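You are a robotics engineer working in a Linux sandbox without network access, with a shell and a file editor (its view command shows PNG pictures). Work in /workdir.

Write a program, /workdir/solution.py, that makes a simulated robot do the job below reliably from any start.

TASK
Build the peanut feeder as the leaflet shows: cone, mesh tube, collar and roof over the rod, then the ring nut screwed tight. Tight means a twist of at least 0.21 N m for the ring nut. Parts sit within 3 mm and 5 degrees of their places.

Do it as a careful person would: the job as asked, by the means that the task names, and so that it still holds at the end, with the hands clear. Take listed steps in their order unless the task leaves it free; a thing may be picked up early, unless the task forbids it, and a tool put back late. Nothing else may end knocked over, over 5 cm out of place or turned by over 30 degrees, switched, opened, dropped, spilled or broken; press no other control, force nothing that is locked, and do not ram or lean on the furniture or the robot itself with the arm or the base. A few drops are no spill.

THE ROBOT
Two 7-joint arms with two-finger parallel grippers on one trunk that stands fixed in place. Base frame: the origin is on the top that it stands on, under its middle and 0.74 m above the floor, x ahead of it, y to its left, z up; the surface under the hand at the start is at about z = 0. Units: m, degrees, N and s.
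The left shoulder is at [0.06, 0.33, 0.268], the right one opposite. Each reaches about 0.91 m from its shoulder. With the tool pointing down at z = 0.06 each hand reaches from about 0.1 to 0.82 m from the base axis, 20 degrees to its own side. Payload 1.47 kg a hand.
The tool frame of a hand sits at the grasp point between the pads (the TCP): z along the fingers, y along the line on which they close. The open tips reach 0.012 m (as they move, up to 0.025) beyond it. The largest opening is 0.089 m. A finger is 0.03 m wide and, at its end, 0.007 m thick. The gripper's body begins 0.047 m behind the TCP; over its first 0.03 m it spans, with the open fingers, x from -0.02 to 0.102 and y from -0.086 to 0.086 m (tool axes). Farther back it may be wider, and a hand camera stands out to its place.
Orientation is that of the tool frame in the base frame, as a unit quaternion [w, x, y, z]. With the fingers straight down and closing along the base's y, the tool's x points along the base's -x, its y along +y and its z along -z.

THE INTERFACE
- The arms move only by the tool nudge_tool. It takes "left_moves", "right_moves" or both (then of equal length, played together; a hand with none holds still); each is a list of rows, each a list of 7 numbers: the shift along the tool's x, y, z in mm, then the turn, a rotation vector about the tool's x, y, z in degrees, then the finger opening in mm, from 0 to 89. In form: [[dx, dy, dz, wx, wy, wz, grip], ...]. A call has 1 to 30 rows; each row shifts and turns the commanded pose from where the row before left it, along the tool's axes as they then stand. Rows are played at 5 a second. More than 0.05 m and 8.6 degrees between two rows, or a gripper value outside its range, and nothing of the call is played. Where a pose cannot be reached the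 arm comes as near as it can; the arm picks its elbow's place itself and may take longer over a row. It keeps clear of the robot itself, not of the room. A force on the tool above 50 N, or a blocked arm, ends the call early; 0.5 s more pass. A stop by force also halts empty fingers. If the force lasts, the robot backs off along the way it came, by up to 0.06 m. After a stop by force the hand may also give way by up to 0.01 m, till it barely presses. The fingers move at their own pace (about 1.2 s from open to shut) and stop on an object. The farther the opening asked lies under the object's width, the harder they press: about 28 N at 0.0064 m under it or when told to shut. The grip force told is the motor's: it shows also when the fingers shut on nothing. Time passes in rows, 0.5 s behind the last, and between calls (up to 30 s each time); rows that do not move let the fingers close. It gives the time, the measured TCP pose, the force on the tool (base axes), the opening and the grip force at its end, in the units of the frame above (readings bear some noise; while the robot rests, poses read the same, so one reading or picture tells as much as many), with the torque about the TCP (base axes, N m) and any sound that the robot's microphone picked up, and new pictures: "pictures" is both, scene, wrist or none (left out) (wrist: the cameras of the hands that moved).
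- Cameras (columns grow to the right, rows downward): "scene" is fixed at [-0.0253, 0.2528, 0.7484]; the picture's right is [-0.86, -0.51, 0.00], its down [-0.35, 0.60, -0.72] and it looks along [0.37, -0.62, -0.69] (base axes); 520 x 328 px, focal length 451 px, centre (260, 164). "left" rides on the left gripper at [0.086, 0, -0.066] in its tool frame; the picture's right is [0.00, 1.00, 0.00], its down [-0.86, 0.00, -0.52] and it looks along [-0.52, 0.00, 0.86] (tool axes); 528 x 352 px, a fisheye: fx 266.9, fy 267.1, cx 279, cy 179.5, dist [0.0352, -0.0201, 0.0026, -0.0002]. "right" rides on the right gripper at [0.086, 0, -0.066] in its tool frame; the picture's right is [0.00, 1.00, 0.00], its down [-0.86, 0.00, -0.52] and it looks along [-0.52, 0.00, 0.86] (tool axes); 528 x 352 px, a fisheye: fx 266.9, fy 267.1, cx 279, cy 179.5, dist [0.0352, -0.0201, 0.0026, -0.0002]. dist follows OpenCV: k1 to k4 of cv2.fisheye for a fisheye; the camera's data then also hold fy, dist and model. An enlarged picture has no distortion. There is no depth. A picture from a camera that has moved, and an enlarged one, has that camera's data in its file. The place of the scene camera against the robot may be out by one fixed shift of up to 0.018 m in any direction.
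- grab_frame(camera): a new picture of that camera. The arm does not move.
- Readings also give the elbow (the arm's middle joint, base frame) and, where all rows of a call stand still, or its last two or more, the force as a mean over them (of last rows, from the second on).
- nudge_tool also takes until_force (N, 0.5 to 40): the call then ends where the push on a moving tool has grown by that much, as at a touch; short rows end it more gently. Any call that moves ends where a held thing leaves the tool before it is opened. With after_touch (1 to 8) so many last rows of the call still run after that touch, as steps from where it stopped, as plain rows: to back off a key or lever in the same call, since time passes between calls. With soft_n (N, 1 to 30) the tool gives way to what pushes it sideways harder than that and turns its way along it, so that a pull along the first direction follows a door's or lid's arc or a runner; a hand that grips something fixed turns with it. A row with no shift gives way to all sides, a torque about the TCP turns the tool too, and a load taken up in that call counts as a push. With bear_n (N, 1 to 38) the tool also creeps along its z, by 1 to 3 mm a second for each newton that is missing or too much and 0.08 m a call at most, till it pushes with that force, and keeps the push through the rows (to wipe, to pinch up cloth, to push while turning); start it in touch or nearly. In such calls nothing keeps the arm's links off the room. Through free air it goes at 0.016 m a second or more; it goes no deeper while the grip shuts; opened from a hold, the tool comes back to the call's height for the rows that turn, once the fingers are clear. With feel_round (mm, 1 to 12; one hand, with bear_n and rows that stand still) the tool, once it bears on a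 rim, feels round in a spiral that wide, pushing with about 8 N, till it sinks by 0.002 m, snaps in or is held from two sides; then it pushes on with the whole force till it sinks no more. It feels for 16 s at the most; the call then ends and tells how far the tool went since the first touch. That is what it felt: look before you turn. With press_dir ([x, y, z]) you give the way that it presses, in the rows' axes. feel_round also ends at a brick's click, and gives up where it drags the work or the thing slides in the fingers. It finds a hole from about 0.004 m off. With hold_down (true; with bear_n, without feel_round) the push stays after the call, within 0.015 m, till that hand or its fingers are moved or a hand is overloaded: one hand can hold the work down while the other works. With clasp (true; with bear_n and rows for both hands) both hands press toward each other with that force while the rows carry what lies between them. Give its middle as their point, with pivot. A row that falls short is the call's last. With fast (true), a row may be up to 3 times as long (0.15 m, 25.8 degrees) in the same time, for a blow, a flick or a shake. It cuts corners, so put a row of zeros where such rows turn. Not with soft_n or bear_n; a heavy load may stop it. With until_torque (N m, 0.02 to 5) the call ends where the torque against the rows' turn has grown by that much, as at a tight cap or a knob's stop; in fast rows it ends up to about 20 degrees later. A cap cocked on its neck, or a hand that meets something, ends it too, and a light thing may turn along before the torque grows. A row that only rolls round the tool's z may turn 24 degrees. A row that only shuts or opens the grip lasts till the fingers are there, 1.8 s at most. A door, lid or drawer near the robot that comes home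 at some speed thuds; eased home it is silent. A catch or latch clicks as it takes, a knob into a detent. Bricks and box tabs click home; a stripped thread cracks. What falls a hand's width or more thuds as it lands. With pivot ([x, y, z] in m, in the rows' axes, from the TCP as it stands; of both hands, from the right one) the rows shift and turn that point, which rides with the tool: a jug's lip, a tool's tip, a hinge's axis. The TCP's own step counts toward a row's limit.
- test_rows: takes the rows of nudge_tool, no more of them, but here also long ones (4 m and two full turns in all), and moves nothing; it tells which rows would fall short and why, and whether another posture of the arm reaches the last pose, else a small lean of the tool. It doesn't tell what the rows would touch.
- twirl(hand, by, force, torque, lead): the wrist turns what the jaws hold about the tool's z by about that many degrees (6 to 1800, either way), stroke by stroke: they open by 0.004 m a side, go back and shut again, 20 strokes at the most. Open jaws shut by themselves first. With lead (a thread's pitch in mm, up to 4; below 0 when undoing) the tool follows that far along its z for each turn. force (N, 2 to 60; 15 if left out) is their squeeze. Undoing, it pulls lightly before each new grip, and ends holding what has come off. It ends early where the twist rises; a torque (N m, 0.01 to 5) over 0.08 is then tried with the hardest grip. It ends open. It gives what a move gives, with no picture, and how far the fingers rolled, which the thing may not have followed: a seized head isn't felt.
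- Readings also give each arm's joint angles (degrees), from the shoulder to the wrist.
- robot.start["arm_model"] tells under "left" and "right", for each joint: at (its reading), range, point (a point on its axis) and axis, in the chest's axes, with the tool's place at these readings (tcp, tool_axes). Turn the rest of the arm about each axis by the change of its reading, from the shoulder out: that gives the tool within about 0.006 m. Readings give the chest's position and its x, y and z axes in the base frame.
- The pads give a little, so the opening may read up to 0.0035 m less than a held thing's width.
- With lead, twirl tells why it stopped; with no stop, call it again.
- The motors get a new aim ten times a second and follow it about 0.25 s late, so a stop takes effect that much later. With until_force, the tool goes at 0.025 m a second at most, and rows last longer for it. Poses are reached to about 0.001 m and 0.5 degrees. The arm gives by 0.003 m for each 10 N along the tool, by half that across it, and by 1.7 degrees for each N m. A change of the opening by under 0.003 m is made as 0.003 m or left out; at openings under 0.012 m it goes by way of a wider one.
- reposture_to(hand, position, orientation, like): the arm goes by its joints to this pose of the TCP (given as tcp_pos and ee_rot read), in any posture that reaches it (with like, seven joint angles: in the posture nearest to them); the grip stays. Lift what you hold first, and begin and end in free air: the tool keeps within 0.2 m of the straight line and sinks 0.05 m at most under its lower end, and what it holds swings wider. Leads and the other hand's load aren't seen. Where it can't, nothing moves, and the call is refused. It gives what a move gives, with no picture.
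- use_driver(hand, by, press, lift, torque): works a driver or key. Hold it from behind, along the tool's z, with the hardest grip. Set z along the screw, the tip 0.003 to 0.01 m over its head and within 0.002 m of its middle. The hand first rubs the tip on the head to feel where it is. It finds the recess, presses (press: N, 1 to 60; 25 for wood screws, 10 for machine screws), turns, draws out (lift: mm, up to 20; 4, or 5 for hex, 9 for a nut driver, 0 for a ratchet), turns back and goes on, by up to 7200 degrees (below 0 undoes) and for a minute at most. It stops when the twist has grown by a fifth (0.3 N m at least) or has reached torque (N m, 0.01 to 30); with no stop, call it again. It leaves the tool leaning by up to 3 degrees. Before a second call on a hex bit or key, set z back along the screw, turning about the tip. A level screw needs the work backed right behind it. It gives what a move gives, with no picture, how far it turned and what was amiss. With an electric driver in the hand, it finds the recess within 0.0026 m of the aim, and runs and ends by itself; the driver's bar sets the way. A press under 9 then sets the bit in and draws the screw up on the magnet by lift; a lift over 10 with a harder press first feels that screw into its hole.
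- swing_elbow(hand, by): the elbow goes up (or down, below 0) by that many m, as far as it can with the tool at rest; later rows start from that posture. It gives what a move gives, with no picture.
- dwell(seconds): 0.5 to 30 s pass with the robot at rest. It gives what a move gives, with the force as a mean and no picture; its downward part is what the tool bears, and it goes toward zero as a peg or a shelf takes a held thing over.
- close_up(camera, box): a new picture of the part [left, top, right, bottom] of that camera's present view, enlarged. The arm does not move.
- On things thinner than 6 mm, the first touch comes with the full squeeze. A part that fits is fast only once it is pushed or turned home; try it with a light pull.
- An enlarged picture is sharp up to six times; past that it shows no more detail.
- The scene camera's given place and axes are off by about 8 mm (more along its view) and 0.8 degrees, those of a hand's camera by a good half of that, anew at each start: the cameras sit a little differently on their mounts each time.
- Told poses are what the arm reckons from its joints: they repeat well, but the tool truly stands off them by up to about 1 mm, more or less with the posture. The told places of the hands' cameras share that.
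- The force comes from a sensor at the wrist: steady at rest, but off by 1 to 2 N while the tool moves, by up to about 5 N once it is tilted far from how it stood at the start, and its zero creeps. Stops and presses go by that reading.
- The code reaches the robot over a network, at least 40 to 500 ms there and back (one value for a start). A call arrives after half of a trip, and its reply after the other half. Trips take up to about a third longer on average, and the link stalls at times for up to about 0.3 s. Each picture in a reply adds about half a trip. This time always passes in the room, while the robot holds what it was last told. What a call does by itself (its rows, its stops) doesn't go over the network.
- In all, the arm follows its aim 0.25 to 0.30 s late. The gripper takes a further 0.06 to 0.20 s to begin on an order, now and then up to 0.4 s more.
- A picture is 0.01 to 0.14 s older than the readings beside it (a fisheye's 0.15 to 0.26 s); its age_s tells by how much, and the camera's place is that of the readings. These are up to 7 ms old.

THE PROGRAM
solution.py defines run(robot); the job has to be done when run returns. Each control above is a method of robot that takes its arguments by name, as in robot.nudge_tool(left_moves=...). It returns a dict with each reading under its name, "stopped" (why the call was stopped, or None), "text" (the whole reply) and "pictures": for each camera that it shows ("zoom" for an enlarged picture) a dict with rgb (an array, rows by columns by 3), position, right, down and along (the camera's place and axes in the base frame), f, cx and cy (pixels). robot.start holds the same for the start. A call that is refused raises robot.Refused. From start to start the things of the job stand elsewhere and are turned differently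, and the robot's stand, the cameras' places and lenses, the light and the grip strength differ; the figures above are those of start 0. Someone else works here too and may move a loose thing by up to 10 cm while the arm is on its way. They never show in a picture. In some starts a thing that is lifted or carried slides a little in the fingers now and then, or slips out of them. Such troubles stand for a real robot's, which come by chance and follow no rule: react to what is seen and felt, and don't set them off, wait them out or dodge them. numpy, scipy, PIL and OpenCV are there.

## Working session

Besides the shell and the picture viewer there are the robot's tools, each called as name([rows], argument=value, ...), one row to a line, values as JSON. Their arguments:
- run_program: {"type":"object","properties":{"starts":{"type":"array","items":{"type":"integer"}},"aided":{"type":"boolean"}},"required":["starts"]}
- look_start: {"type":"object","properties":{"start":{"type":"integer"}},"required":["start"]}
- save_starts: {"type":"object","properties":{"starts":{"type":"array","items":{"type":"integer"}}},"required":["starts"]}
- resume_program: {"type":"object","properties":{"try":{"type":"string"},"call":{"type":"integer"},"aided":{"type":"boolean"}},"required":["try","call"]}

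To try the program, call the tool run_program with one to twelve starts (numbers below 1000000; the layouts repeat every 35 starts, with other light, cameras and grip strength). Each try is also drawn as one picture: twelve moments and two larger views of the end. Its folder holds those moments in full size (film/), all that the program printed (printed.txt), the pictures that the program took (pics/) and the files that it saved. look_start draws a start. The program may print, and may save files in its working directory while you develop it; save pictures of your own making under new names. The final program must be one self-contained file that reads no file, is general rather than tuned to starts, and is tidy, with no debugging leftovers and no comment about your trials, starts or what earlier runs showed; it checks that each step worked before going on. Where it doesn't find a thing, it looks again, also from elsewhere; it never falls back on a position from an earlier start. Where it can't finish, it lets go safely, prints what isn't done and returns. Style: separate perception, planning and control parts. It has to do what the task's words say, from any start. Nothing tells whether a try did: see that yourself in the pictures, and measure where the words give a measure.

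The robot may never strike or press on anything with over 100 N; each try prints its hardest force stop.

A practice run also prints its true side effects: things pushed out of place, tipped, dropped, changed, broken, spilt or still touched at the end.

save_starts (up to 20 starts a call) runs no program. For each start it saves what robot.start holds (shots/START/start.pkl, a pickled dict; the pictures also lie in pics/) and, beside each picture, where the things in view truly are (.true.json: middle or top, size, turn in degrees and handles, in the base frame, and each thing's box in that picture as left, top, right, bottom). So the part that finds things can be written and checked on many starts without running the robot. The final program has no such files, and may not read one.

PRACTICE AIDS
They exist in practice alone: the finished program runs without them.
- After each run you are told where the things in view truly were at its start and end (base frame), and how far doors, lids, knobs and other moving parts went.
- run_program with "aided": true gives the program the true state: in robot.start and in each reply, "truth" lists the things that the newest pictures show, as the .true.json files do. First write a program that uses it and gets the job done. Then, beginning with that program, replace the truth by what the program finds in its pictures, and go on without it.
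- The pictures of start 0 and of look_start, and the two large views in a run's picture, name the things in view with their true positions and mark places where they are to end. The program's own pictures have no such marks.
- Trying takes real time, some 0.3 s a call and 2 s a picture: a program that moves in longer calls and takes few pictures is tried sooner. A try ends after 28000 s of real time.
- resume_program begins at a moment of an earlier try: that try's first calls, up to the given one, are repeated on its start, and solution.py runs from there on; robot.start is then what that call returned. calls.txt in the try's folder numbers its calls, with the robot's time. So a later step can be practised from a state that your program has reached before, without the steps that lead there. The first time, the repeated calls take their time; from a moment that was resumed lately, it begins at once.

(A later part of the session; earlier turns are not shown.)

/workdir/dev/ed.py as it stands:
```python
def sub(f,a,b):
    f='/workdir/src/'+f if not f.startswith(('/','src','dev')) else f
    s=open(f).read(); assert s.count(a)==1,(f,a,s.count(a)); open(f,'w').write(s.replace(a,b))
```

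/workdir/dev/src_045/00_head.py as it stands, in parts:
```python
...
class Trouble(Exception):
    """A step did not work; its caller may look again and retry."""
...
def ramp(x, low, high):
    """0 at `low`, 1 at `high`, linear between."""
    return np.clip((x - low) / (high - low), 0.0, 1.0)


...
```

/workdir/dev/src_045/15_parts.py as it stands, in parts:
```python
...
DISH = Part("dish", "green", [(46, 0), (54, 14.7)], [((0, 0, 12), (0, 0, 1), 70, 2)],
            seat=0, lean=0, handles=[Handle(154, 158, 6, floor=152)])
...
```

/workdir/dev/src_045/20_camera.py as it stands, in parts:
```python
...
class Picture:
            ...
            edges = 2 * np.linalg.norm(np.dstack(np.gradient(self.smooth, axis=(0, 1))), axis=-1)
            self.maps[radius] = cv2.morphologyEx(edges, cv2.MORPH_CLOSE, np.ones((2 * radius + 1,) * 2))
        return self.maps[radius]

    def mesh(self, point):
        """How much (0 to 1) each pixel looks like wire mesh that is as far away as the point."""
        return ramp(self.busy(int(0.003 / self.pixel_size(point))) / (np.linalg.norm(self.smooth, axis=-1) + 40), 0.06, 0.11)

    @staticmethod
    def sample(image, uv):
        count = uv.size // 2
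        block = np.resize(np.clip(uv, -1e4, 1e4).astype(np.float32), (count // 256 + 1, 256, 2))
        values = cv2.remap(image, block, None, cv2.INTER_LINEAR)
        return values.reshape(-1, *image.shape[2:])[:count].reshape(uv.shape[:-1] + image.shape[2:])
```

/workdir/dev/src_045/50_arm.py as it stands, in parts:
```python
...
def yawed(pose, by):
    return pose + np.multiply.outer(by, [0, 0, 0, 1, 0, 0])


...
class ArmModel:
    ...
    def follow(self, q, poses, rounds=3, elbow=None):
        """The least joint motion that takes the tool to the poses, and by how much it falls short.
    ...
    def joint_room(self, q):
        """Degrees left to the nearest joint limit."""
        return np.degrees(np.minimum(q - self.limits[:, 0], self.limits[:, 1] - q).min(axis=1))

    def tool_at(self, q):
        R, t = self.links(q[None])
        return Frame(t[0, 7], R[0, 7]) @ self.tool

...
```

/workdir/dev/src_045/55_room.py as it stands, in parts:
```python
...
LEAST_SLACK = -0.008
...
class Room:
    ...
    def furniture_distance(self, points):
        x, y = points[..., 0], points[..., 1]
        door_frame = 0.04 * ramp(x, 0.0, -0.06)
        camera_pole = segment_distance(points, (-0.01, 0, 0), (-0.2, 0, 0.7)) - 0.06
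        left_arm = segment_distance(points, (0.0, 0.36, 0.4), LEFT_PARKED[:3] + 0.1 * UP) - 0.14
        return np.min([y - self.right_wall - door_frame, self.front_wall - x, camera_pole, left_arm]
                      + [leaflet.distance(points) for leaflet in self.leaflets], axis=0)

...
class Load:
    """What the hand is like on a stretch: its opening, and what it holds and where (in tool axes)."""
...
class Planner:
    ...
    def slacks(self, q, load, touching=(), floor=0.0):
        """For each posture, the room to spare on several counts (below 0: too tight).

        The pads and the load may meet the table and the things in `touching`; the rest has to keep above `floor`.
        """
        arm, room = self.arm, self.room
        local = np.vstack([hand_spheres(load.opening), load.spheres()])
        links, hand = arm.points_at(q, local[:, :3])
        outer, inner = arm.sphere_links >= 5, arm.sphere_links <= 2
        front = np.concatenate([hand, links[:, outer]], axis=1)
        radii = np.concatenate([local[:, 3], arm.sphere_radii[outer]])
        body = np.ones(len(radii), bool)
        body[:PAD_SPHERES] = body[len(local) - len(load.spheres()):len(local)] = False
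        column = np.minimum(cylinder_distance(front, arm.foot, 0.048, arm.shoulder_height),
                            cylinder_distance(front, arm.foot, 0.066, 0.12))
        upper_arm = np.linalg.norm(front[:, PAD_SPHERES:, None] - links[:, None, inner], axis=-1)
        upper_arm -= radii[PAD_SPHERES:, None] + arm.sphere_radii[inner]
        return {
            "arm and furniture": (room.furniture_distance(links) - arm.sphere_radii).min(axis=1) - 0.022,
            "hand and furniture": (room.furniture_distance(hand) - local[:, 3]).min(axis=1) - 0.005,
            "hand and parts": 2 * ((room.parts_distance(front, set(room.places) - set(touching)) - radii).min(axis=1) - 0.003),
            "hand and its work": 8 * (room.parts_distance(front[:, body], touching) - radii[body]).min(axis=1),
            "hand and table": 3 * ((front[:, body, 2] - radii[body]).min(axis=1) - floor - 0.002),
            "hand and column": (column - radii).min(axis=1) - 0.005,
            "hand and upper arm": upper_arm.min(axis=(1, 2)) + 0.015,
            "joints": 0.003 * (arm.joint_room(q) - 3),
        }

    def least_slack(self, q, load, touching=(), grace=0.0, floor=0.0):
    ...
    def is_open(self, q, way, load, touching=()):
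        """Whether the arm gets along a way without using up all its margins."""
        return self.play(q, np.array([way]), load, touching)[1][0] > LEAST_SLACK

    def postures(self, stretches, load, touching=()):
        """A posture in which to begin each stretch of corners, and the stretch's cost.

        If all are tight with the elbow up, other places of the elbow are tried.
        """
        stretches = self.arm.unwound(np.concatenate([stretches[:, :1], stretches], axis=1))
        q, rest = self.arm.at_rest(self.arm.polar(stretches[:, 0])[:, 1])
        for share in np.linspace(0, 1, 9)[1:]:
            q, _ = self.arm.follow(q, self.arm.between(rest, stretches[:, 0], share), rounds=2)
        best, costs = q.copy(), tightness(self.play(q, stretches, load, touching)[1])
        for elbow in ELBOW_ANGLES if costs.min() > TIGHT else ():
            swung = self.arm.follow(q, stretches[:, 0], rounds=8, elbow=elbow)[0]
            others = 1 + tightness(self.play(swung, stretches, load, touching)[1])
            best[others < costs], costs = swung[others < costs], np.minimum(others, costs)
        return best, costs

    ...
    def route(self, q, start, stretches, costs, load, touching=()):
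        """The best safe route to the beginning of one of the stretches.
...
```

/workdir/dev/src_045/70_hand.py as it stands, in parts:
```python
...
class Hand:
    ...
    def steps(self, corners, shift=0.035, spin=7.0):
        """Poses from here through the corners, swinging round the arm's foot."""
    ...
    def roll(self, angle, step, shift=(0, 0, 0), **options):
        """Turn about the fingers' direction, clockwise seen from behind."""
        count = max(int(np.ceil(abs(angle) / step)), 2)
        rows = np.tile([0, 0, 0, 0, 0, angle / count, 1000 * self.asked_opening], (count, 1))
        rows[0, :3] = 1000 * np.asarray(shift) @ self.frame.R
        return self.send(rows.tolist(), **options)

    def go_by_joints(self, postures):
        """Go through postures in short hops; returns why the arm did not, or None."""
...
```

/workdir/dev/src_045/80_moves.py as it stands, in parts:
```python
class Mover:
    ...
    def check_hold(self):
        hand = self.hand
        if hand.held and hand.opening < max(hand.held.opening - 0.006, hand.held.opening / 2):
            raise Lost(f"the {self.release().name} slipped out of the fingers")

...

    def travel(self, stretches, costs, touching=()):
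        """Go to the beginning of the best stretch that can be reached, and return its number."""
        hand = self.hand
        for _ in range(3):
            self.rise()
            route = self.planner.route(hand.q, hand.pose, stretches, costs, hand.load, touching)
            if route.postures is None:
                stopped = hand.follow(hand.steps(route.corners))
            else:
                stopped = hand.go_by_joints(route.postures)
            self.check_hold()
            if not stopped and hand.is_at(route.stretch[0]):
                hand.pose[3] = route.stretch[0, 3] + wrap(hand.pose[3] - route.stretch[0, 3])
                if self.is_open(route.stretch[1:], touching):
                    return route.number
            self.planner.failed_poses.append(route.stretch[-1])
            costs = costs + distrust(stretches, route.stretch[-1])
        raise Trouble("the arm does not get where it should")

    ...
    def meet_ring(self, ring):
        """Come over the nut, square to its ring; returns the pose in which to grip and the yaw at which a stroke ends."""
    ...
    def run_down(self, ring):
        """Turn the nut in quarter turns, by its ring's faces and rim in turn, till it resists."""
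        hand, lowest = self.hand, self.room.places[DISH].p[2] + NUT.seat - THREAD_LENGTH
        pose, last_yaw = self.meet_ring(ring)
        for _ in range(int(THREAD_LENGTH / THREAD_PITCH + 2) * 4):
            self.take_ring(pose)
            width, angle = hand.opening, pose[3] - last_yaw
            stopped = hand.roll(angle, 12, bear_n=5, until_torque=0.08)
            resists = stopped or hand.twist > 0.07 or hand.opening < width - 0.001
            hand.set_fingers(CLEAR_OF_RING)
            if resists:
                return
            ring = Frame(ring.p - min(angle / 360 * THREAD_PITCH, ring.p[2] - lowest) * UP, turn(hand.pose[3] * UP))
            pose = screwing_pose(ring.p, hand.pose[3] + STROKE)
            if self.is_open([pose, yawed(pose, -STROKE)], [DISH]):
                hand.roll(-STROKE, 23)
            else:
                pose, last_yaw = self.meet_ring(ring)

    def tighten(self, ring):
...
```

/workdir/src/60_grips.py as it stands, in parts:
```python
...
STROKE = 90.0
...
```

```bash
cd /workdir && cat dev/bench.py | head -60; cat dev/t_plan.py
```

```text
# bench.py RUNGLOB [filter] : rerun logged fits with the current source
import sys,pickle,glob,os,types,time,numpy as np,cv2
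src=''.join(open(f).read() for f in sorted(glob.glob('/workdir/src/*.py')))
S=types.ModuleType('S'); sys.modules['S']=S; exec(src,S.__dict__)
SH={s.name:s for s in (S.DISH,S.ROD,*S.PARTS)}
TN={'dish':'feeder dish','cone':'feeder cone','mesh tube':'mesh tube','collar':'tube collar','roof':'feeder roof','ring nut':'ring nut'}
def load(run): return pickle.load(open(run+'/log.pkl','rb')),pickle.load(open(run+'/fits.pkl','rb'))
def setup(L,r):
    F=lambda f:S.Frame(*f); mount=F(r['mount']); pics=[]
    for i,free in r['pics']:
        d=L[i][2]['pictures']; p=S.Picture(d.get('zoom') or d['right'],mount,r['wood']); p.free=np.unpackbits(free)[:p.free.size].reshape(p.free.shape).astype(np.float32); pics.append(p)
    things=[S.Thing([(SH[n],h) for n,h in l],F(pl),db,ax,me and tuple(SH[n] for n in me)) for l,pl,db,ax,me in r['things']]
    return things,pics,mount,[(SH[n],F(f)) for n,f in r['obs']]
def truth(L,r):
    i=r['pics'][-1][0]
    T={}
    for k in range(i+1):
        for t in L[k][2].get('truth') or []: T[t['name']]=t
    return T
def err(T,t):
    sh,pl=t.bodies()[0]; tr=T.get(TN[sh.name])
    if not tr: return np.full(3,np.nan),np.nan
    return 1000*(pl.outer((0.079 if sh is S.DISH else .0195 if sh is S.NUT else sh.height/2)*S.UP)-tr['centre']),pl.tilt-tr['tilt']
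def refit(L,r,hook=None):
    things,pics,mount,obs=setup(L,r); reach=r['reach']
    if hook: reach=hook(r,things,pics) or reach
    fit=S.Fit(things,pics,mount,r['cert'],obs).run(reach,r.get('shifts',())); return things,pics,obs,fit
def tile(r,things,pics,obs,size,label='',crop=False):
    p=pics[-1]; im=p.rgb.copy(); im=(255*(im/255.)**.75).astype(np.uint8); im[p.free<.5]=im[p.free<.5]*0.6+np.array([0,0,60]); k=size/max(im.shape[:2])
    im=cv2.resize(im,None,fx=k,fy=k,interpolation=cv2.INTER_AREA if k<1 else cv2.INTER_CUBIC); t=np.zeros((size,size,3),np.uint8); t[:im.shape[0],:im.shape[1]]=im[:size,:size]
    A=[b for th in things for b in th.bodies()]+list(obs)
    for th in things:
        for sh,f in th.bodies():
            if th.measured and sh not in th.measured: continue
            pts,_,outer,_=S.visible_outline(p,sh,f,[],[b for b in A if b[0] is not sh])
            for (u,v),o in zip(p.project(pts),outer): cv2.circle(t,(int((u+.5)*k),int((v+.5)*k)),1 if size>380 else 0,(255,0,0) if o else (0,80,255),-1)
    s='%s %d %s %s'%(label,r['idx'],r['who'][:12],' '.join('%s %.2f'%(th.layers[0][0].name[:6],th.match) for th in things))
    for c,w in (((0,0,0),3),((255,255,255),1)): cv2.putText(t,s,(3,14),0,.42,c,w)
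    return t
def sheet(T,c=None):
    c=c or (4 if len(T)>6 else 3 if len(T)>4 else min(2,len(T)))
    while len(T)%c: T.append(T[0]*0)
    if os.path.exists('/workdir/dev/a.png'): os.remove('/workdir/dev/a.png')
    cv2.imwrite('/workdir/dev/a.png',np.vstack([np.hstack(T[i:i+c]) for i in range(0,len(T),c)])[...,::-1])
def runs(g): return [r for x in g.split('+') for r in sorted(glob.glob('/workdir/runs/'+x+('' if x[-1].isdigit() and 'start' in x else '*')))]
if __name__=='__main__':
    for run in runs(sys.argv[1]):
        L,F=load(run)
        for r in F:
            name=r['things'][0][0][0][0]
            if len(sys.argv)>2 and not eval(sys.argv[2],dict(r,name=name)): continue
            t0=time.time(); things,pics,obs,fit=refit(L,r); T=truth(L,r)
            print(r['idx'],r['who'][:12],*['%s m %.2f(%.2f) e %s t %.1f |'%(t.layers[0][0].name,t.match,o[1],err(T,t)[0].round(1).tolist(),err(T,t)[1]) for t,o in zip(things,r['out'])],'%.1fs'%(time.time()-t0))
exec(open('/workdir/dev/z10.py').read().split('if __name__')[0]); from lay import layout
def true_room(s):
    T=layout(s); st=pickle.load(open(f'/workdir/shots/{s}/start.pkl','rb')); rb=Rb(); rb.start=st
    A=ArmModel(st,'right'); h=Hand(rb,'right',A); room=Room(right_edge([Eyes(rb,h).first]),.7)
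    for n,t in T.items():
        if n in NAMES: room.places[NAMES[n]]=true_place(NAMES[n],t)
        elif 'leaflet' in n:
            R=turn([0,0,t['yaw']+90]); room.leaflets.append(Leaflet(Frame(np.array(t['centre'])*[1,1,0]-R[:,0]*.0965,R)))
    room.front_wall=max([l.foot.p[0] for l in room.leaflets],default=.5)+.205
    return A,h,room
def one(s):
    A,h,room=true_room(s); pl=Planner(A,room); o='%2d r%.2f'%(s,np.linalg.norm(room.places[DISH].p-A.foot))
    for part in PARTS:
        g,S,c=grip_choices(pl,part); i=c.argmin(); P0=room.places[part]; load=Load(g[i].opening,part,tool_frame(g[i].pose(P0)).inverse()@P0); r=np.linalg.norm((room.places[part].p-A.foot)[:2])
        room.places.pop(part); t=threadings(pl,load)[1].min()
        o+=' | %s %.2f L%d%s %.1f/%.1f'%(part.name[:2],r,g[i].lean,'e' if g[i].detour else ('(%d)'%load.upright[0] if part is NUT else ''),c[i],t); room.stack.append((part,part.seat))
    return o+' | scr %.1f'%strokes(pl)[1].min()
if len(sys.argv)>1 and sys.argv[1]=='all':
    import multiprocessing as mp; t=time.time()
    for o in mp.Pool(2).map(one,[int(a) for a in sys.argv[2:]] or range(35)): print(o)
    print(time.time()-t)
```

```bash
cd /workdir/dev && OMP_NUM_THREADS=1 OPENBLAS_NUM_THREADS=1 python3 t_plan.py all > /tmp/plan_old.txt; cd /workdir && cat > /tmp/e5.py <<'E'
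from ed import sub
sub('55_room.py','door_frame = 0.04 * ramp(x, 0.0, -0.06)','door_frame = 0.06 * ramp(x, 0.0, -0.08)')
sub('55_room.py','.min(axis=1) - 0.022,','.min(axis=1) - 0.026,')
sub('55_room.py','''            "joints": 0.003 * (arm.joint_room(q) - 3),
''','''            "joints": 0.003 * (arm.joint_room(q) - 3),
            "shoulder in line": 0.003 * (arm.shoulder_room(q) - 3),
''')
sub('50_arm.py','''    def tool_at(self, q):''','''    @staticmethod
    def shoulder_room(q):
        """Degrees left to the posture in which the shoulder locks, and from which the elbow may go either way."""
        return np.degrees(np.hypot(q[:, 1], np.abs(q[:, 2]) - np.pi / 2))

    def tool_at(self, q):''')
sub('55_room.py','''    def postures(self, stretches''','''    def keeps_off_furniture(self, q, poses):
        """Whether the arm keeps its distance, or at least comes no closer, as the tool goes through close poses."""
        postures = [q[None]]
        for pose in poses:
            postures.append(self.arm.follow(postures[-1], pose[None])[0])
        slack = self.slacks(np.vstack(postures), Load(0.0))["arm and furniture"]
        return slack.min() > min(slack[0] - 0.002, LEAST_SLACK)

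    def postures(self, stretches''')
sub('80_moves.py','''    def travel(self''','''    def pass_through(self, corners):
        """Go through the corners; returns why the arm stopped early, or None.

        The robot may swing its elbow to keep clear of itself, so each piece is checked from the posture reached.
        """
        hand, poses = self.hand, self.hand.steps(corners)
        for piece in np.array_split(poses, (len(poses) + 11) // 12):
            if not self.planner.keeps_off_furniture(hand.q, piece):
                return "the elbow would come too close to the furniture"
            stopped = hand.follow(piece)
            self.check_hold()
            if stopped:
                return stopped
        return None

    def travel(self''')
sub('80_moves.py','''                stopped = hand.follow(hand.steps(route.corners))
            else:
                stopped = hand.go_by_joints(route.postures)
            self.check_hold()
''','''                stopped = self.pass_through(route.corners)
            else:
                stopped = hand.go_by_joints(route.postures)
                self.check_hold()
''')
sub('80_moves.py','''            if self.is_open([pose, yawed(pose, -STROKE)], [DISH]):
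                hand.roll(-STROKE, 23)
            else:
                pose, last_yaw = self.meet_ring(ring)
''','''            if not self.is_open([pose, yawed(pose, -STROKE)], [DISH]):
                pose, last_yaw = self.meet_ring(ring)
            elif hand.roll(-STROKE, 12):
                self.planner.failed_poses.append(yawed(pose, -STROKE))
                raise Trouble("the wrist could not turn back")
''')
E
PYTHONPATH=dev python3 /tmp/e5.py && bash dev/build.sh && cd dev && OMP_NUM_THREADS=1 OPENBLAS_NUM_THREADS=1 python3 t_plan.py all > /tmp/plan_new.txt; diff /tmp/plan_old.txt /tmp/plan_new.txt
```

```text
Still running in the background as job /tmp/bash_jobs.1000/a7ea3bb2f799 (pid 12661).
```

```bash
cat /tmp/bash_jobs.1000/a7ea3bb2f799/stderr; paste -d'\n' /tmp/plan_old.txt /tmp/plan_new.txt | uniq | cut -c1-170
```

```text
 0 r0.23 | co 0.28 L42 0.7/0.0 | me 0.38 L20 0.0/0.0 | co 0.25 L10 1.3/0.0 | ro 0.36 L0 0.5/0.0 | ri 0.30 L15(-89) 0.7/0.0 | scr 0.0
 1 r0.24 | co 0.34 L42 0.7/0.0 | me 0.20 L20 0.0/0.0 | co 0.10 L35 7.4/0.0 | ro 0.45 L0 0.5/0.0 | ri 0.39 L15(-89) 0.7/0.0 | scr 0.0
 1 r0.24 | co 0.34 L42 0.7/0.0 | me 0.20 L20 0.0/0.0 | co 0.10 L35 7.4/0.0 | ro 0.45 L0 0.6/0.0 | ri 0.39 L15(-89) 0.7/0.0 | scr 0.0
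 2 r0.35 | co 0.27 L42 0.7/0.0 | me 0.32 L20 0.0/0.0 | co 0.16 L28 3.1/0.0 | ro 0.46 L0 0.6/0.0 | ri 0.32 L8(-96) 1.9/0.0 | scr 0.0
 2 r0.35 | co 0.27 L42 0.7/0.0 | me 0.32 L20 0.0/0.0 | co 0.16 L28 3.1/0.0 | ro 0.46 L10 0.6/0.0 | ri 0.32 L8(-96) 1.9/0.0 | scr 0.0
 3 r0.19 | co 0.33 L42 0.8/0.0 | me 0.32 L20 0.0/0.0 | co 0.38 L28 3.2/0.0 | ro 0.37 L10 0.6/0.0 | ri 0.29 L8(112) 16.2/345.0 | scr 1.7
 3 r0.19 | co 0.33 L42 0.8/0.0 | me 0.32 L20 0.0/0.0 | co 0.38 L28 3.3/0.0 | ro 0.37 L10 0.6/0.0 | ri 0.29 L8(112) 16.2/345.1 | scr 1.0
 4 r0.30 | co 0.38 L42 0.7/0.0 | me 0.28 L20 0.0/0.0 | co 0.18 L20 2.8/0.0 | ro 0.32 L0 0.5/0.0 | ri 0.38 L15(-89) 1.2/0.2 | scr 0.0
 4 r0.30 | co 0.38 L42 0.7/0.0 | me 0.28 L20 0.0/0.0 | co 0.18 L20 2.8/0.0 | ro 0.32 L0 0.5/0.0 | ri 0.38 L15(-89) 1.4/0.4 | scr 0.0
 5 r0.35 | co 0.25 L42 0.7/0.0 | me 0.37 L20 0.0/0.0 | co 0.46 L10 1.2/0.0 | ro 0.15 L28 2.8/0.0 | ri 0.42 L15(-89) 2.0/0.0 | scr 0.0
 6 r0.27 | co 0.40 L42 0.7/0.0 | me 0.24 L20 0.0/0.0 | co 0.19 L20 3.3/0.0 | ro 0.33 L0 0.5/0.0 | ri 0.26 L25(129) 15.2/344.3 | scr 0.0
 6 r0.27 | co 0.40 L42 0.7/0.0 | me 0.24 L20 0.0/0.0 | co 0.19 L20 3.3/0.0 | ro 0.33 L0 0.5/0.0 | ri 0.26 L25(129) 15.2/344.3 | scr 0.2
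 7 r0.24 | co 0.28 L42 0.7/0.0 | me 0.44 L20 0.0/0.0 | co 0.18 L20 2.8/0.0 | ro 0.39 L0 0.5/0.0 | ri 0.16 L25(129) 17.4/344.8 | scr 0.0
 7 r0.24 | co 0.28 L42 0.7/0.0 | me 0.44 L20 0.0/0.0 | co 0.18 L20 2.8/0.0 | ro 0.39 L0 0.5/0.0 | ri 0.16 L25(129) 17.4/344.1 | scr 0.0
 8 r0.32 | co 0.26 L42 0.7/0.0 | me 0.33 L20 0.0/0.0 | co 0.23 L10 1.8/0.0 | ro 0.39 L0 0.5/0.0 | ri 0.53 L-45(-149) 19.9/332.0 | scr 0.0
 9 r0.30 | co 0.46 L42 0.7/0.0 | me 0.43 L20 0.0/0.0 | co 0.12 L35 4.0/0.0 | ro 0.29 L0 0.6/0.1 | ri 0.42 L-8(-112) 4.4/0.0 | scr 1.6
 9 r0.30 | co 0.46 L42 0.7/0.0 | me 0.43 L20 0.0/0.0 | co 0.12 L35 4.0/0.0 | ro 0.29 L10 0.7/0.2 | ri 0.42 L-8(-112) 4.5/0.1 | scr 2.1
10 r0.35 | co 0.25 L42 0.7/0.0 | me 0.45 L20 0.0/0.0 | co 0.18 L20 2.8/0.0 | ro 0.33 L0 0.5/0.0 | ri 0.23 L0(-104) 3.2/0.0 | scr 0.0
11 r0.36 | co 0.39 L42 0.7/0.0 | me 0.31 L20 0.0/0.0 | co 0.22 L20 2.3/0.0 | ro 0.36 L10 1.0/0.0 | ri 0.20 L25(129) 14.4/344.3 | scr 0.0
11 r0.36 | co 0.39 L42 0.7/0.0 | me 0.31 L20 0.0/0.0 | co 0.22 L20 2.3/0.0 | ro 0.36 L10 1.4/0.0 | ri 0.20 L25(129) 14.4/344.2 | scr 0.0
12 r0.29 | co 0.66 L42 4.2/0.0 | me 0.37 L20 0.0/0.0 | co 0.20 L20 2.7/0.0 | ro 0.32 L0 0.9/0.4 | ri 0.18 L25(129) 15.1/344.5 | scr 2.3
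12 r0.29 | co 0.66 L42 4.2/0.0 | me 0.37 L20 0.0/0.0 | co 0.20 L20 2.7/0.0 | ro 0.32 L10 1.3/0.7 | ri 0.18 L25(129) 15.1/344.9 | scr 1.0
13 r0.33 | co 0.22 L42 0.7/0.0 | me 0.32 L20 0.0/0.0 | co 0.14 L35 3.5/0.0 | ro 0.20 L20 1.8/0.0 | ri 0.33 L15(-89) 2.7/0.0 | scr 0.0
14 r0.43 | co 0.38 L42 0.7/0.0 | me 0.20 L20 0.0/0.0 | co 0.28 L20 2.3/0.0 | ro 0.15 L28 4.4/1.6 | ri 0.35 L15(-89) 0.7/0.0 | scr 3.4
14 r0.43 | co 0.38 L42 0.7/0.0 | me 0.20 L20 0.1/0.1 | co 0.28 L20 2.4/0.1 | ro 0.15 L28 4.4/1.6 | ri 0.35 L15(-89) 0.7/0.0 | scr 3.6
15 r0.19 | co 0.38 L42 0.7/0.0 | me 0.28 L20 0.0/0.0 | co 0.50 L10 1.7/0.2 | ro 0.33 L10 0.6/0.0 | ri 0.21 L15(-89) 0.8/0.0 | scr 0.1
16 r0.30 | co 0.16 L42 0.7/0.0 | me 0.43 L20 0.0/0.0 | co 0.14 L35 3.5/0.0 | ro 0.48 L0 0.5/0.0 | ri 0.30 L15(-89) 0.9/0.0 | scr 0.0
16 r0.30 | co 0.16 L42 0.7/0.0 | me 0.43 L20 0.0/0.0 | co 0.14 L35 3.5/0.0 | ro 0.48 L0 0.5/0.0 | ri 0.30 L15(-89) 1.1/0.0 | scr 0.0
17 r0.16 | co 0.15 L42 0.7/0.0 | me 0.37 L20 0.1/0.1 | co 0.30 L10 2.2/1.0 | ro 0.44 L10 0.9/0.3 | ri 0.36 L15(-89) 1.0/0.0 | scr 0.6
17 r0.16 | co 0.15 L42 0.7/0.0 | me 0.37 L20 0.1/0.1 | co 0.30 L10 2.2/1.0 | ro 0.44 L10 1.0/0.3 | ri 0.36 L15(-89) 1.0/0.0 | scr 0.6
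18 r0.35 | co 0.16 L42 0.7/0.0 | me 0.27 L20 0.0/0.0 | co 0.28 L10 1.2/0.0 | ro 0.43 L0 0.5/0.0 | ri 0.31 L15(-89) 0.7/0.0 | scr 0.0
19 r0.37 | co 0.36 L42 0.7/0.0 | me 0.22 L20 0.0/0.0 | co 0.12 L35 4.5/0.0 | ro 0.31 L0 0.5/0.0 | ri 0.13 L-45(59) 5.4/0.0 | scr 0.0
20 r0.35 | co 0.20 L42 0.7/0.0 | me 0.33 L20 0.0/0.0 | co 0.46 L10 1.2/0.0 | ro 0.18 L20 2.2/0.0 | ri 0.49 L15(-89) 0.7/0.0 | scr 0.0
21 r0.18 | co 0.34 L42 1.3/0.0 | me 0.39 L35 1.2/0.0 | co 0.26 L-15 3.5/0.0 | ro 0.39 L0 1.8/1.2 | ri 0.39 L15(-89) 0.7/0.0 | scr 1.9
21 r0.18 | co 0.34 L42 1.7/0.0 | me 0.39 L20 1.0/1.0 | co 0.26 L10 2.3/1.1 | ro 0.39 L0 1.9/1.2 | ri 0.39 L15(-89) 0.7/0.0 | scr 1.6
22 r0.16 | co 0.37 L-30 10.5/2.4 | me 0.36 L20 1.0/1.0 | co 0.42 L10 2.5/1.3 | ro 0.33 L10 1.8/1.0 | ri 0.13 L-30e 22.3/332.2 | scr 4.1
22 r0.16 | co 0.37 L-30 9.4/1.2 | me 0.36 L20 1.0/1.0 | co 0.42 L10 2.5/1.3 | ro 0.33 L0 3.0/2.0 | ri 0.13 L-30e 22.3/332.4 | scr 331.9
23 r0.17 | co 0.50 L42 0.7/0.0 | me 0.39 L20 0.0/0.0 | co 0.17 L42 4.6/0.0 | ro 0.39 L10 0.7/0.2 | ri 0.27 L-8(-112) 3.3/0.1 | scr 0.4
23 r0.17 | co 0.50 L42 0.7/0.0 | me 0.39 L20 0.0/0.0 | co 0.17 L42 4.6/0.0 | ro 0.39 L10 0.8/0.2 | ri 0.27 L-8(-112) 3.5/0.2 | scr 0.4
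24 r0.30 | co 0.45 L42 1.9/0.0 | me 0.37 L20 0.0/0.0 | co 0.28 L28 3.2/0.0 | ro 0.23 L20 1.7/0.0 | ri 0.31 L15(-89) 0.8/0.1 | scr 1.7
24 r0.30 | co 0.45 L42 1.9/0.0 | me 0.37 L20 0.0/0.0 | co 0.28 L28 3.3/0.0 | ro 0.23 L20 1.7/0.0 | ri 0.31 L15(-89) 1.0/0.3 | scr 2.3
25 r0.33 | co 0.48 L42 0.7/0.0 | me 0.46 L20 0.0/0.0 | co 0.19 L20 2.4/0.0 | ro 0.21 L10 1.8/0.0 | ri 0.40 L8(-96) 1.1/0.0 | scr 0.0
26 r0.22 | co 0.32 L42 0.7/0.0 | me 0.44 L20 0.0/0.0 | co 0.18 L20 2.8/0.0 | ro 0.40 L10 0.6/0.0 | ri 0.47 L15(-89) 1.3/0.0 | scr 0.0
27 r0.30 | co 0.09 L35 16.4/330.0 | me 0.23 L20 0.0/0.0 | co 0.17 L28 3.1/0.0 | ro 0.22 L10 1.2/0.0 | ri 0.53 L15(119) 12.9/344.1 | scr 0.0
27 r0.30 | co 0.09 L35 16.4/330.0 | me 0.23 L20 0.0/0.0 | co 0.17 L28 3.1/0.0 | ro 0.22 L10 1.2/0.0 | ri 0.53 L15(119) 12.9/344.5 | scr 0.0
28 r0.35 | co 0.19 L42 0.7/0.0 | me 0.34 L20 0.0/0.0 | co 0.39 L10 1.5/0.0 | ro 0.41 L0 0.5/0.0 | ri 0.29 L15(-89) 0.7/0.0 | scr 0.0
29 r0.44 | co 0.37 L42 0.7/0.0 | me 0.55 L20 0.0/0.0 | co 0.27 L10 1.3/0.0 | ro 0.28 L10 0.6/0.0 | ri 0.15 L-25(-129) 19.3/333.0 | scr 0.0
29 r0.44 | co 0.37 L42 0.7/0.0 | me 0.55 L20 0.0/0.0 | co 0.27 L10 1.3/0.0 | ro 0.28 L10 0.6/0.0 | ri 0.15 L-25(-129) 19.3/332.4 | scr 0.0
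30 r0.26 | co 0.20 L42 0.7/0.0 | me 0.32 L20 0.0/0.0 | co 0.14 L35 3.5/0.0 | ro 0.34 L0 0.5/0.0 | ri 0.23 L-8(-112) 3.8/0.1 | scr 0.0
31 r0.33 | co 0.13 L42 0.8/0.0 | me 0.32 L20 0.0/0.0 | co 0.28 L10 1.2/0.0 | ro 0.49 L0 0.5/0.0 | ri 0.20 L15(-89) 1.2/0.0 | scr 0.0
32 r0.37 | co 0.42 L42 0.7/0.0 | me 0.20 L20 0.0/0.0 | co 0.39 L10 1.2/0.0 | ro 0.19 L20 1.9/0.0 | ri 0.49 L15(-89) 0.7/0.0 | scr 0.0
33 r0.35 | co 0.30 L42 0.7/0.0 | me 0.40 L20 0.0/0.0 | co 0.15 L28 3.3/0.0 | ro 0.35 L0 0.5/0.0 | ri 0.20 L8(-96) 4.0/0.2 | scr 0.0
33 r0.35 | co 0.30 L42 0.7/0.0 | me 0.40 L20 0.0/0.0 | co 0.15 L28 3.3/0.0 | ro 0.35 L0 0.5/0.0 | ri 0.20 L8(-96) 4.2/0.4 | scr 0.0
34 r0.18 | co 0.28 L42 0.7/0.0 | me 0.17 L20 0.0/0.0 | co 0.36 L10 1.5/0.3 | ro 0.29 L10 0.6/0.0 | ri 0.45 L30e 20.8/331.4 | scr 0.2
34 r0.18 | co 0.28 L42 0.7/0.0 | me 0.17 L20 0.0/0.0 | co 0.36 L10 1.5/0.3 | ro 0.29 L10 0.7/0.0 | ri 0.45 L30e 20.9/331.4 | scr 0.2
299.4859962463379
301.97838592529297
```

```bash
cd /workdir && grep -n "shift_feeder\|fit <lambda> dish\|PRINT" runs/045_start127/dbg.txt | cut -c1-230 | head -40; sed -n 255,300p runs/045_start127/dbg.txt | cut -c1-250
```

```text
10:[8] fit <lambda> dish [196.5, -229.8, -0.1] match 0.82 
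31:[25] fit <lambda> dish [187.2, -231.9, -0.1] match 0.80 
42:[34] fit <lambda> dish [184.2, -227.4, -0.1] match 0.81 
46:[36] fit <lambda> dish [184.4, -226.2, -0.1] match 0.82 
117:[84] fit <lambda> dish [187.7, -229.6, 0.0] match 0.80 
153:[115] fit <lambda> dish [189.3, -229.4, 0.1] match 0.76 
185:[142] fit <lambda> dish [189.4, -228.3, 0.0] match 0.71 
223:[175] fit <lambda> dish [189.6, -228.5, -0.1] match 0.78 
261:[209]    nudge go<pick<shift_feeder 1 {'until_force': 10} t 405.1 p [189.6, -228.1, 227.1] F [0.6, -0.2, 0.3] Tz 0.01 w 26.2  
262:[210] fit <lambda> dish [189.2, -228.2, 0.2] match 0.87 
263:[211]    nudge go<pick<shift_feeder 1  t 406.7 p [189.8, -228.2, 206.9] F [0.5, -0.5, 0.3] Tz 0.0 w 26.2  
265:[213]    nudge reach_in<pick<shift_feeder 1  t 409.7 p [189.9, -227.8, 177.2] F [0.6, -0.4, 0.5] Tz 0.0 w 26.2  
266:[214]    nudge set_fingers<pick<shift_feeder 1  t 411.2 p [189.7, -228.1, 177.2] F [-0.2, -1.9, 0.4] Tz 0.01 w 5.6  
267:[215]    nudge lay_aside<shift_feeder<put_on 10 {'until_force': 10} t 412.9 p [200.6, -221.3, 179.9] F [-0.6, -1.3, 0.0] Tz 0.0 w 5.6 stopped in row 3 (right hand): the force on the tool changed by as much as was asked; the co
269:[217]    nudge rise<lay_aside<shift_feeder 3  t 415.5 p [200.7, -221.3, 220.1] F [0.6, -0.3, 0.2] Tz 0.0 w 22.0  
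273:[220] fit <lambda> dish [196.2, -222.2, -0.2] match 0.80 
346:[268] fit <lambda> dish [196.7, -221.6, 0.0] match 0.86 
400:[316] PRINT Trying again to tighten the nut: the hand did not get through (stopped in row 2 (right hand): the arm was blocked (forearm on something outside); the commanded pose is now the measured one).
646:[535] PRINT Trying again to tighten the nut: the hand did not get through (stopped in row 10 (right hand): the arm was blocked (forearm on something outside); the commanded pose is now the measured one).
701:[583] PRINT Trying again to tighten the nut: the hand did not get through (stopped in row 1 (right hand): the arm was blocked (forearm on something outside); the commanded pose is now the measured one).
796:[672] PRINT The feeder is built; the nut was tightened with 0.43 N m.
[202]    repos go_by_joints<travel<hover_over 0  t 398.0 p [337.5, -199.4, 323.2] F [0.4, -0.5, 0.2] Tz -0.02 w 40.3  
[203]    repos go_by_joints<travel<hover_over 0  t 399.3 p [385.5, -309.6, 357.6] F [0.4, -0.7, 0.2] Tz -0.01 w 40.3  
[204]    repos go_by_joints<travel<hover_over 0  t 400.7 p [300.4, -271.4, 330.1] F [0.5, -0.4, 0.3] Tz -0.02 w 40.3  
[205]    repos go_by_joints<travel<hover_over 0  t 402.0 p [233.2, -245.3, 288.0] F [0.7, -0.3, 0.5] Tz -0.01 w 40.3  
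[206]    repos go_by_joints<travel<hover_over 0  t 403.4 p [190.1, -227.8, 237.0] F [0.6, -0.5, 0.4] Tz 0.01 w 40.3  
[207] arrived; joint miss 2 [-15. -84.  29. 159.  29. 102.  25.]
[209]    nudge go<pick<shift_feeder 1 {'until_force': 10} t 405.1 p [189.6, -228.1, 227.1] F [0.6, -0.2, 0.3] Tz 0.01 w 26.2  
[210] fit <lambda> dish [189.2, -228.2, 0.2] match 0.87 
[211]    nudge go<pick<shift_feeder 1  t 406.7 p [189.8, -228.2, 206.9] F [0.5, -0.5, 0.3] Tz 0.0 w 26.2  
[212]    nudge go<reach_in<pick 7 {'until_force': 8} t 408.8 p [189.9, -227.7, 177.1] F [0.6, -0.4, 0.4] Tz 0.0 w 26.2  
[213]    nudge reach_in<pick<shift_feeder 1  t 409.7 p [189.9, -227.8, 177.2] F [0.6, -0.4, 0.5] Tz 0.0 w 26.2  
[214]    nudge set_fingers<pick<shift_feeder 1  t 411.2 p [189.7, -228.1, 177.2] F [-0.2, -1.9, 0.4] Tz 0.01 w 5.6  
[215]    nudge lay_aside<shift_feeder<put_on 10 {'until_force': 10} t 412.9 p [200.6, -221.3, 179.9] F [-0.6, -1.3, 0.0] Tz 0.0 w 5.6 stopped in row 3 (right hand): the force on the tool changed by as much as was asked; the commanded pose now lies on
[216]    nudge set_fingers<release<lay_aside 1  t 414.2 p [201.4, -220.5, 180.7] F [0.3, -0.4, 0.2] Tz 0.0 w 22.0  
[217]    nudge rise<lay_aside<shift_feeder 3  t 415.5 p [200.7, -221.3, 220.1] F [0.6, -0.3, 0.2] Tz 0.0 w 22.0  
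[217] route to [315.0, -126.0, 317.0, 38.0, 25.0, 0.0] cost 2.1 min 2.1 total 2.2  cpu 72
[218]    nudge travel<view<find 14  t 419.3 p [316.1, -125.4, 317.3] F [0.3, -0.5, 0.0] Tz -0.04 w 22.0  
[218] arrived; joint miss 1 [-19. -14.  51. 109.   7. 104.  -9.]
[220] fit <lambda> dish [196.2, -222.2, -0.2] match 0.80 
[220] route to [327.0, -383.0, 192.0, -180.0, -45.0, 0.0] cost 22.5 min 22.4 total 24.5  cpu 79
[221]    nudge travel<hover_over<pick 30  t 434.1 p [378.3, -351.0, 211.6] F [0.6, -0.5, 0.3] Tz -0.06 w 69.3  
[222]    nudge travel<hover_over<pick 7  t 436.2 p [326.7, -383.4, 191.6] F [0.4, -0.4, 0.0] Tz -0.04 w 69.3  
[223] arrived; joint miss 4 [-109.  -60.   83.  121.   26.  110.  128.]
[225]    nudge go<pick<fetch 6 {'until_force': 10} t 444.5 p [207.2, -383.2, 63.6] F [0.5, -0.5, 0.3] Tz -0.06 w 69.3  
[226] fit <lambda> ring nut [174.5, -398.7, 12.0] match 0.95 
[227]    nudge go<pick<fetch 1  t 445.9 p [190.4, -384.6, 49.1] F [0.5, -0.6, 0.1] Tz -0.07 w 69.3  
[228]    nudge go<reach_in<pick 6 {'until_force': 8} t 447.9 p [171.2, -383.5, 32.7] F [0.6, -0.5, 0.2] Tz -0.06 w 69.3  
[229]    nudge reach_in<pick<fetch 11 {'until_force': 3} t 450.9 p [170.6, -384.4, 24.2] F [0.7, -0.6, 0.5] Tz -0.06 w 69.3 stopped in row 11 (right hand): the force on the tool changed by as much as was asked; the commanded pose now lies on the row'
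[230]    nudge reach_in<pick<fetch 1  t 451.8 p [170.5, -384.4, 28.0] F [0.6, -0.1, 0.1] Tz -0.01 w 69.3  
[231]    nudge set_fingers<pick<fetch 1  t 453.6 p [170.4, -384.3, 28.0] F [0.4, -0.6, 0.4] Tz -0.06 w 38.5  
[232]    nudge lay_aside<fetch<put_on 10 {'until_force': 10} t 457.3 p [244.9, -384.8, 28.8] F [0.5, -0.6, 0.1] Tz -0.07 w 38.5  
[233]    nudge set_fingers<release<lay_aside 1  t 458.6 p [244.8, -384.8, 28.8] F [0.5, -0.5, 0.3] Tz -0.06 w 53.9  
[234]    nudge rise<lay_aside<fetch 10  t 461.4 p [266.0, -384.9, 194.8] F [0.5, -0.7, 0.0] Tz -0.08 w 53.9  
[234] route to [234.0, -374.0, 301.0, -36.0, 0.0, 0.0] cost 1.6 min 1.6 total 4.6  cpu 80
[235]    nudge travel<view<find 28  t 468.1 p [233.6, -373.7, 300.3] F [0.4, 0.0, 0.8] Tz -0.01 w 53.9  
[235] arrived; joint miss 3 [-26. -63.   6. 149.   6.  94.  14.]
[237] fit <lambda> ring nut [250.0, -398.0, 11.8] match 0.80 
[237] fit <lambda> ring nut [246.3, -392.6, 0.1] match 0.44 
[237] fit <lambda> ring nut [249.2, -397.6, 7.4] match 0.56 
[237] fit <lambda> ring nut [251.4, -400.9, 8.5] match 0.54 
[237] fit <lambda> ring nut [251.7, -402.0, 8.7] match 0.46 
[237] fit <lambda> ring nut [250.3, -398.3, 14.5] match 0.50 
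[237] fit <lambda> ring nut [249.3, -397.5, 7.0] match 0.56 
[237] fit <lambda> ring nut [251.1, -400.3, 7.4] match 0.55 
[237] fit <lambda> ring nut [249.0, -397.4, 7.2] match 0.43 
[237] fit <lambda> ring nut [242.0, -403.5, 8.8] match 0.42 
```

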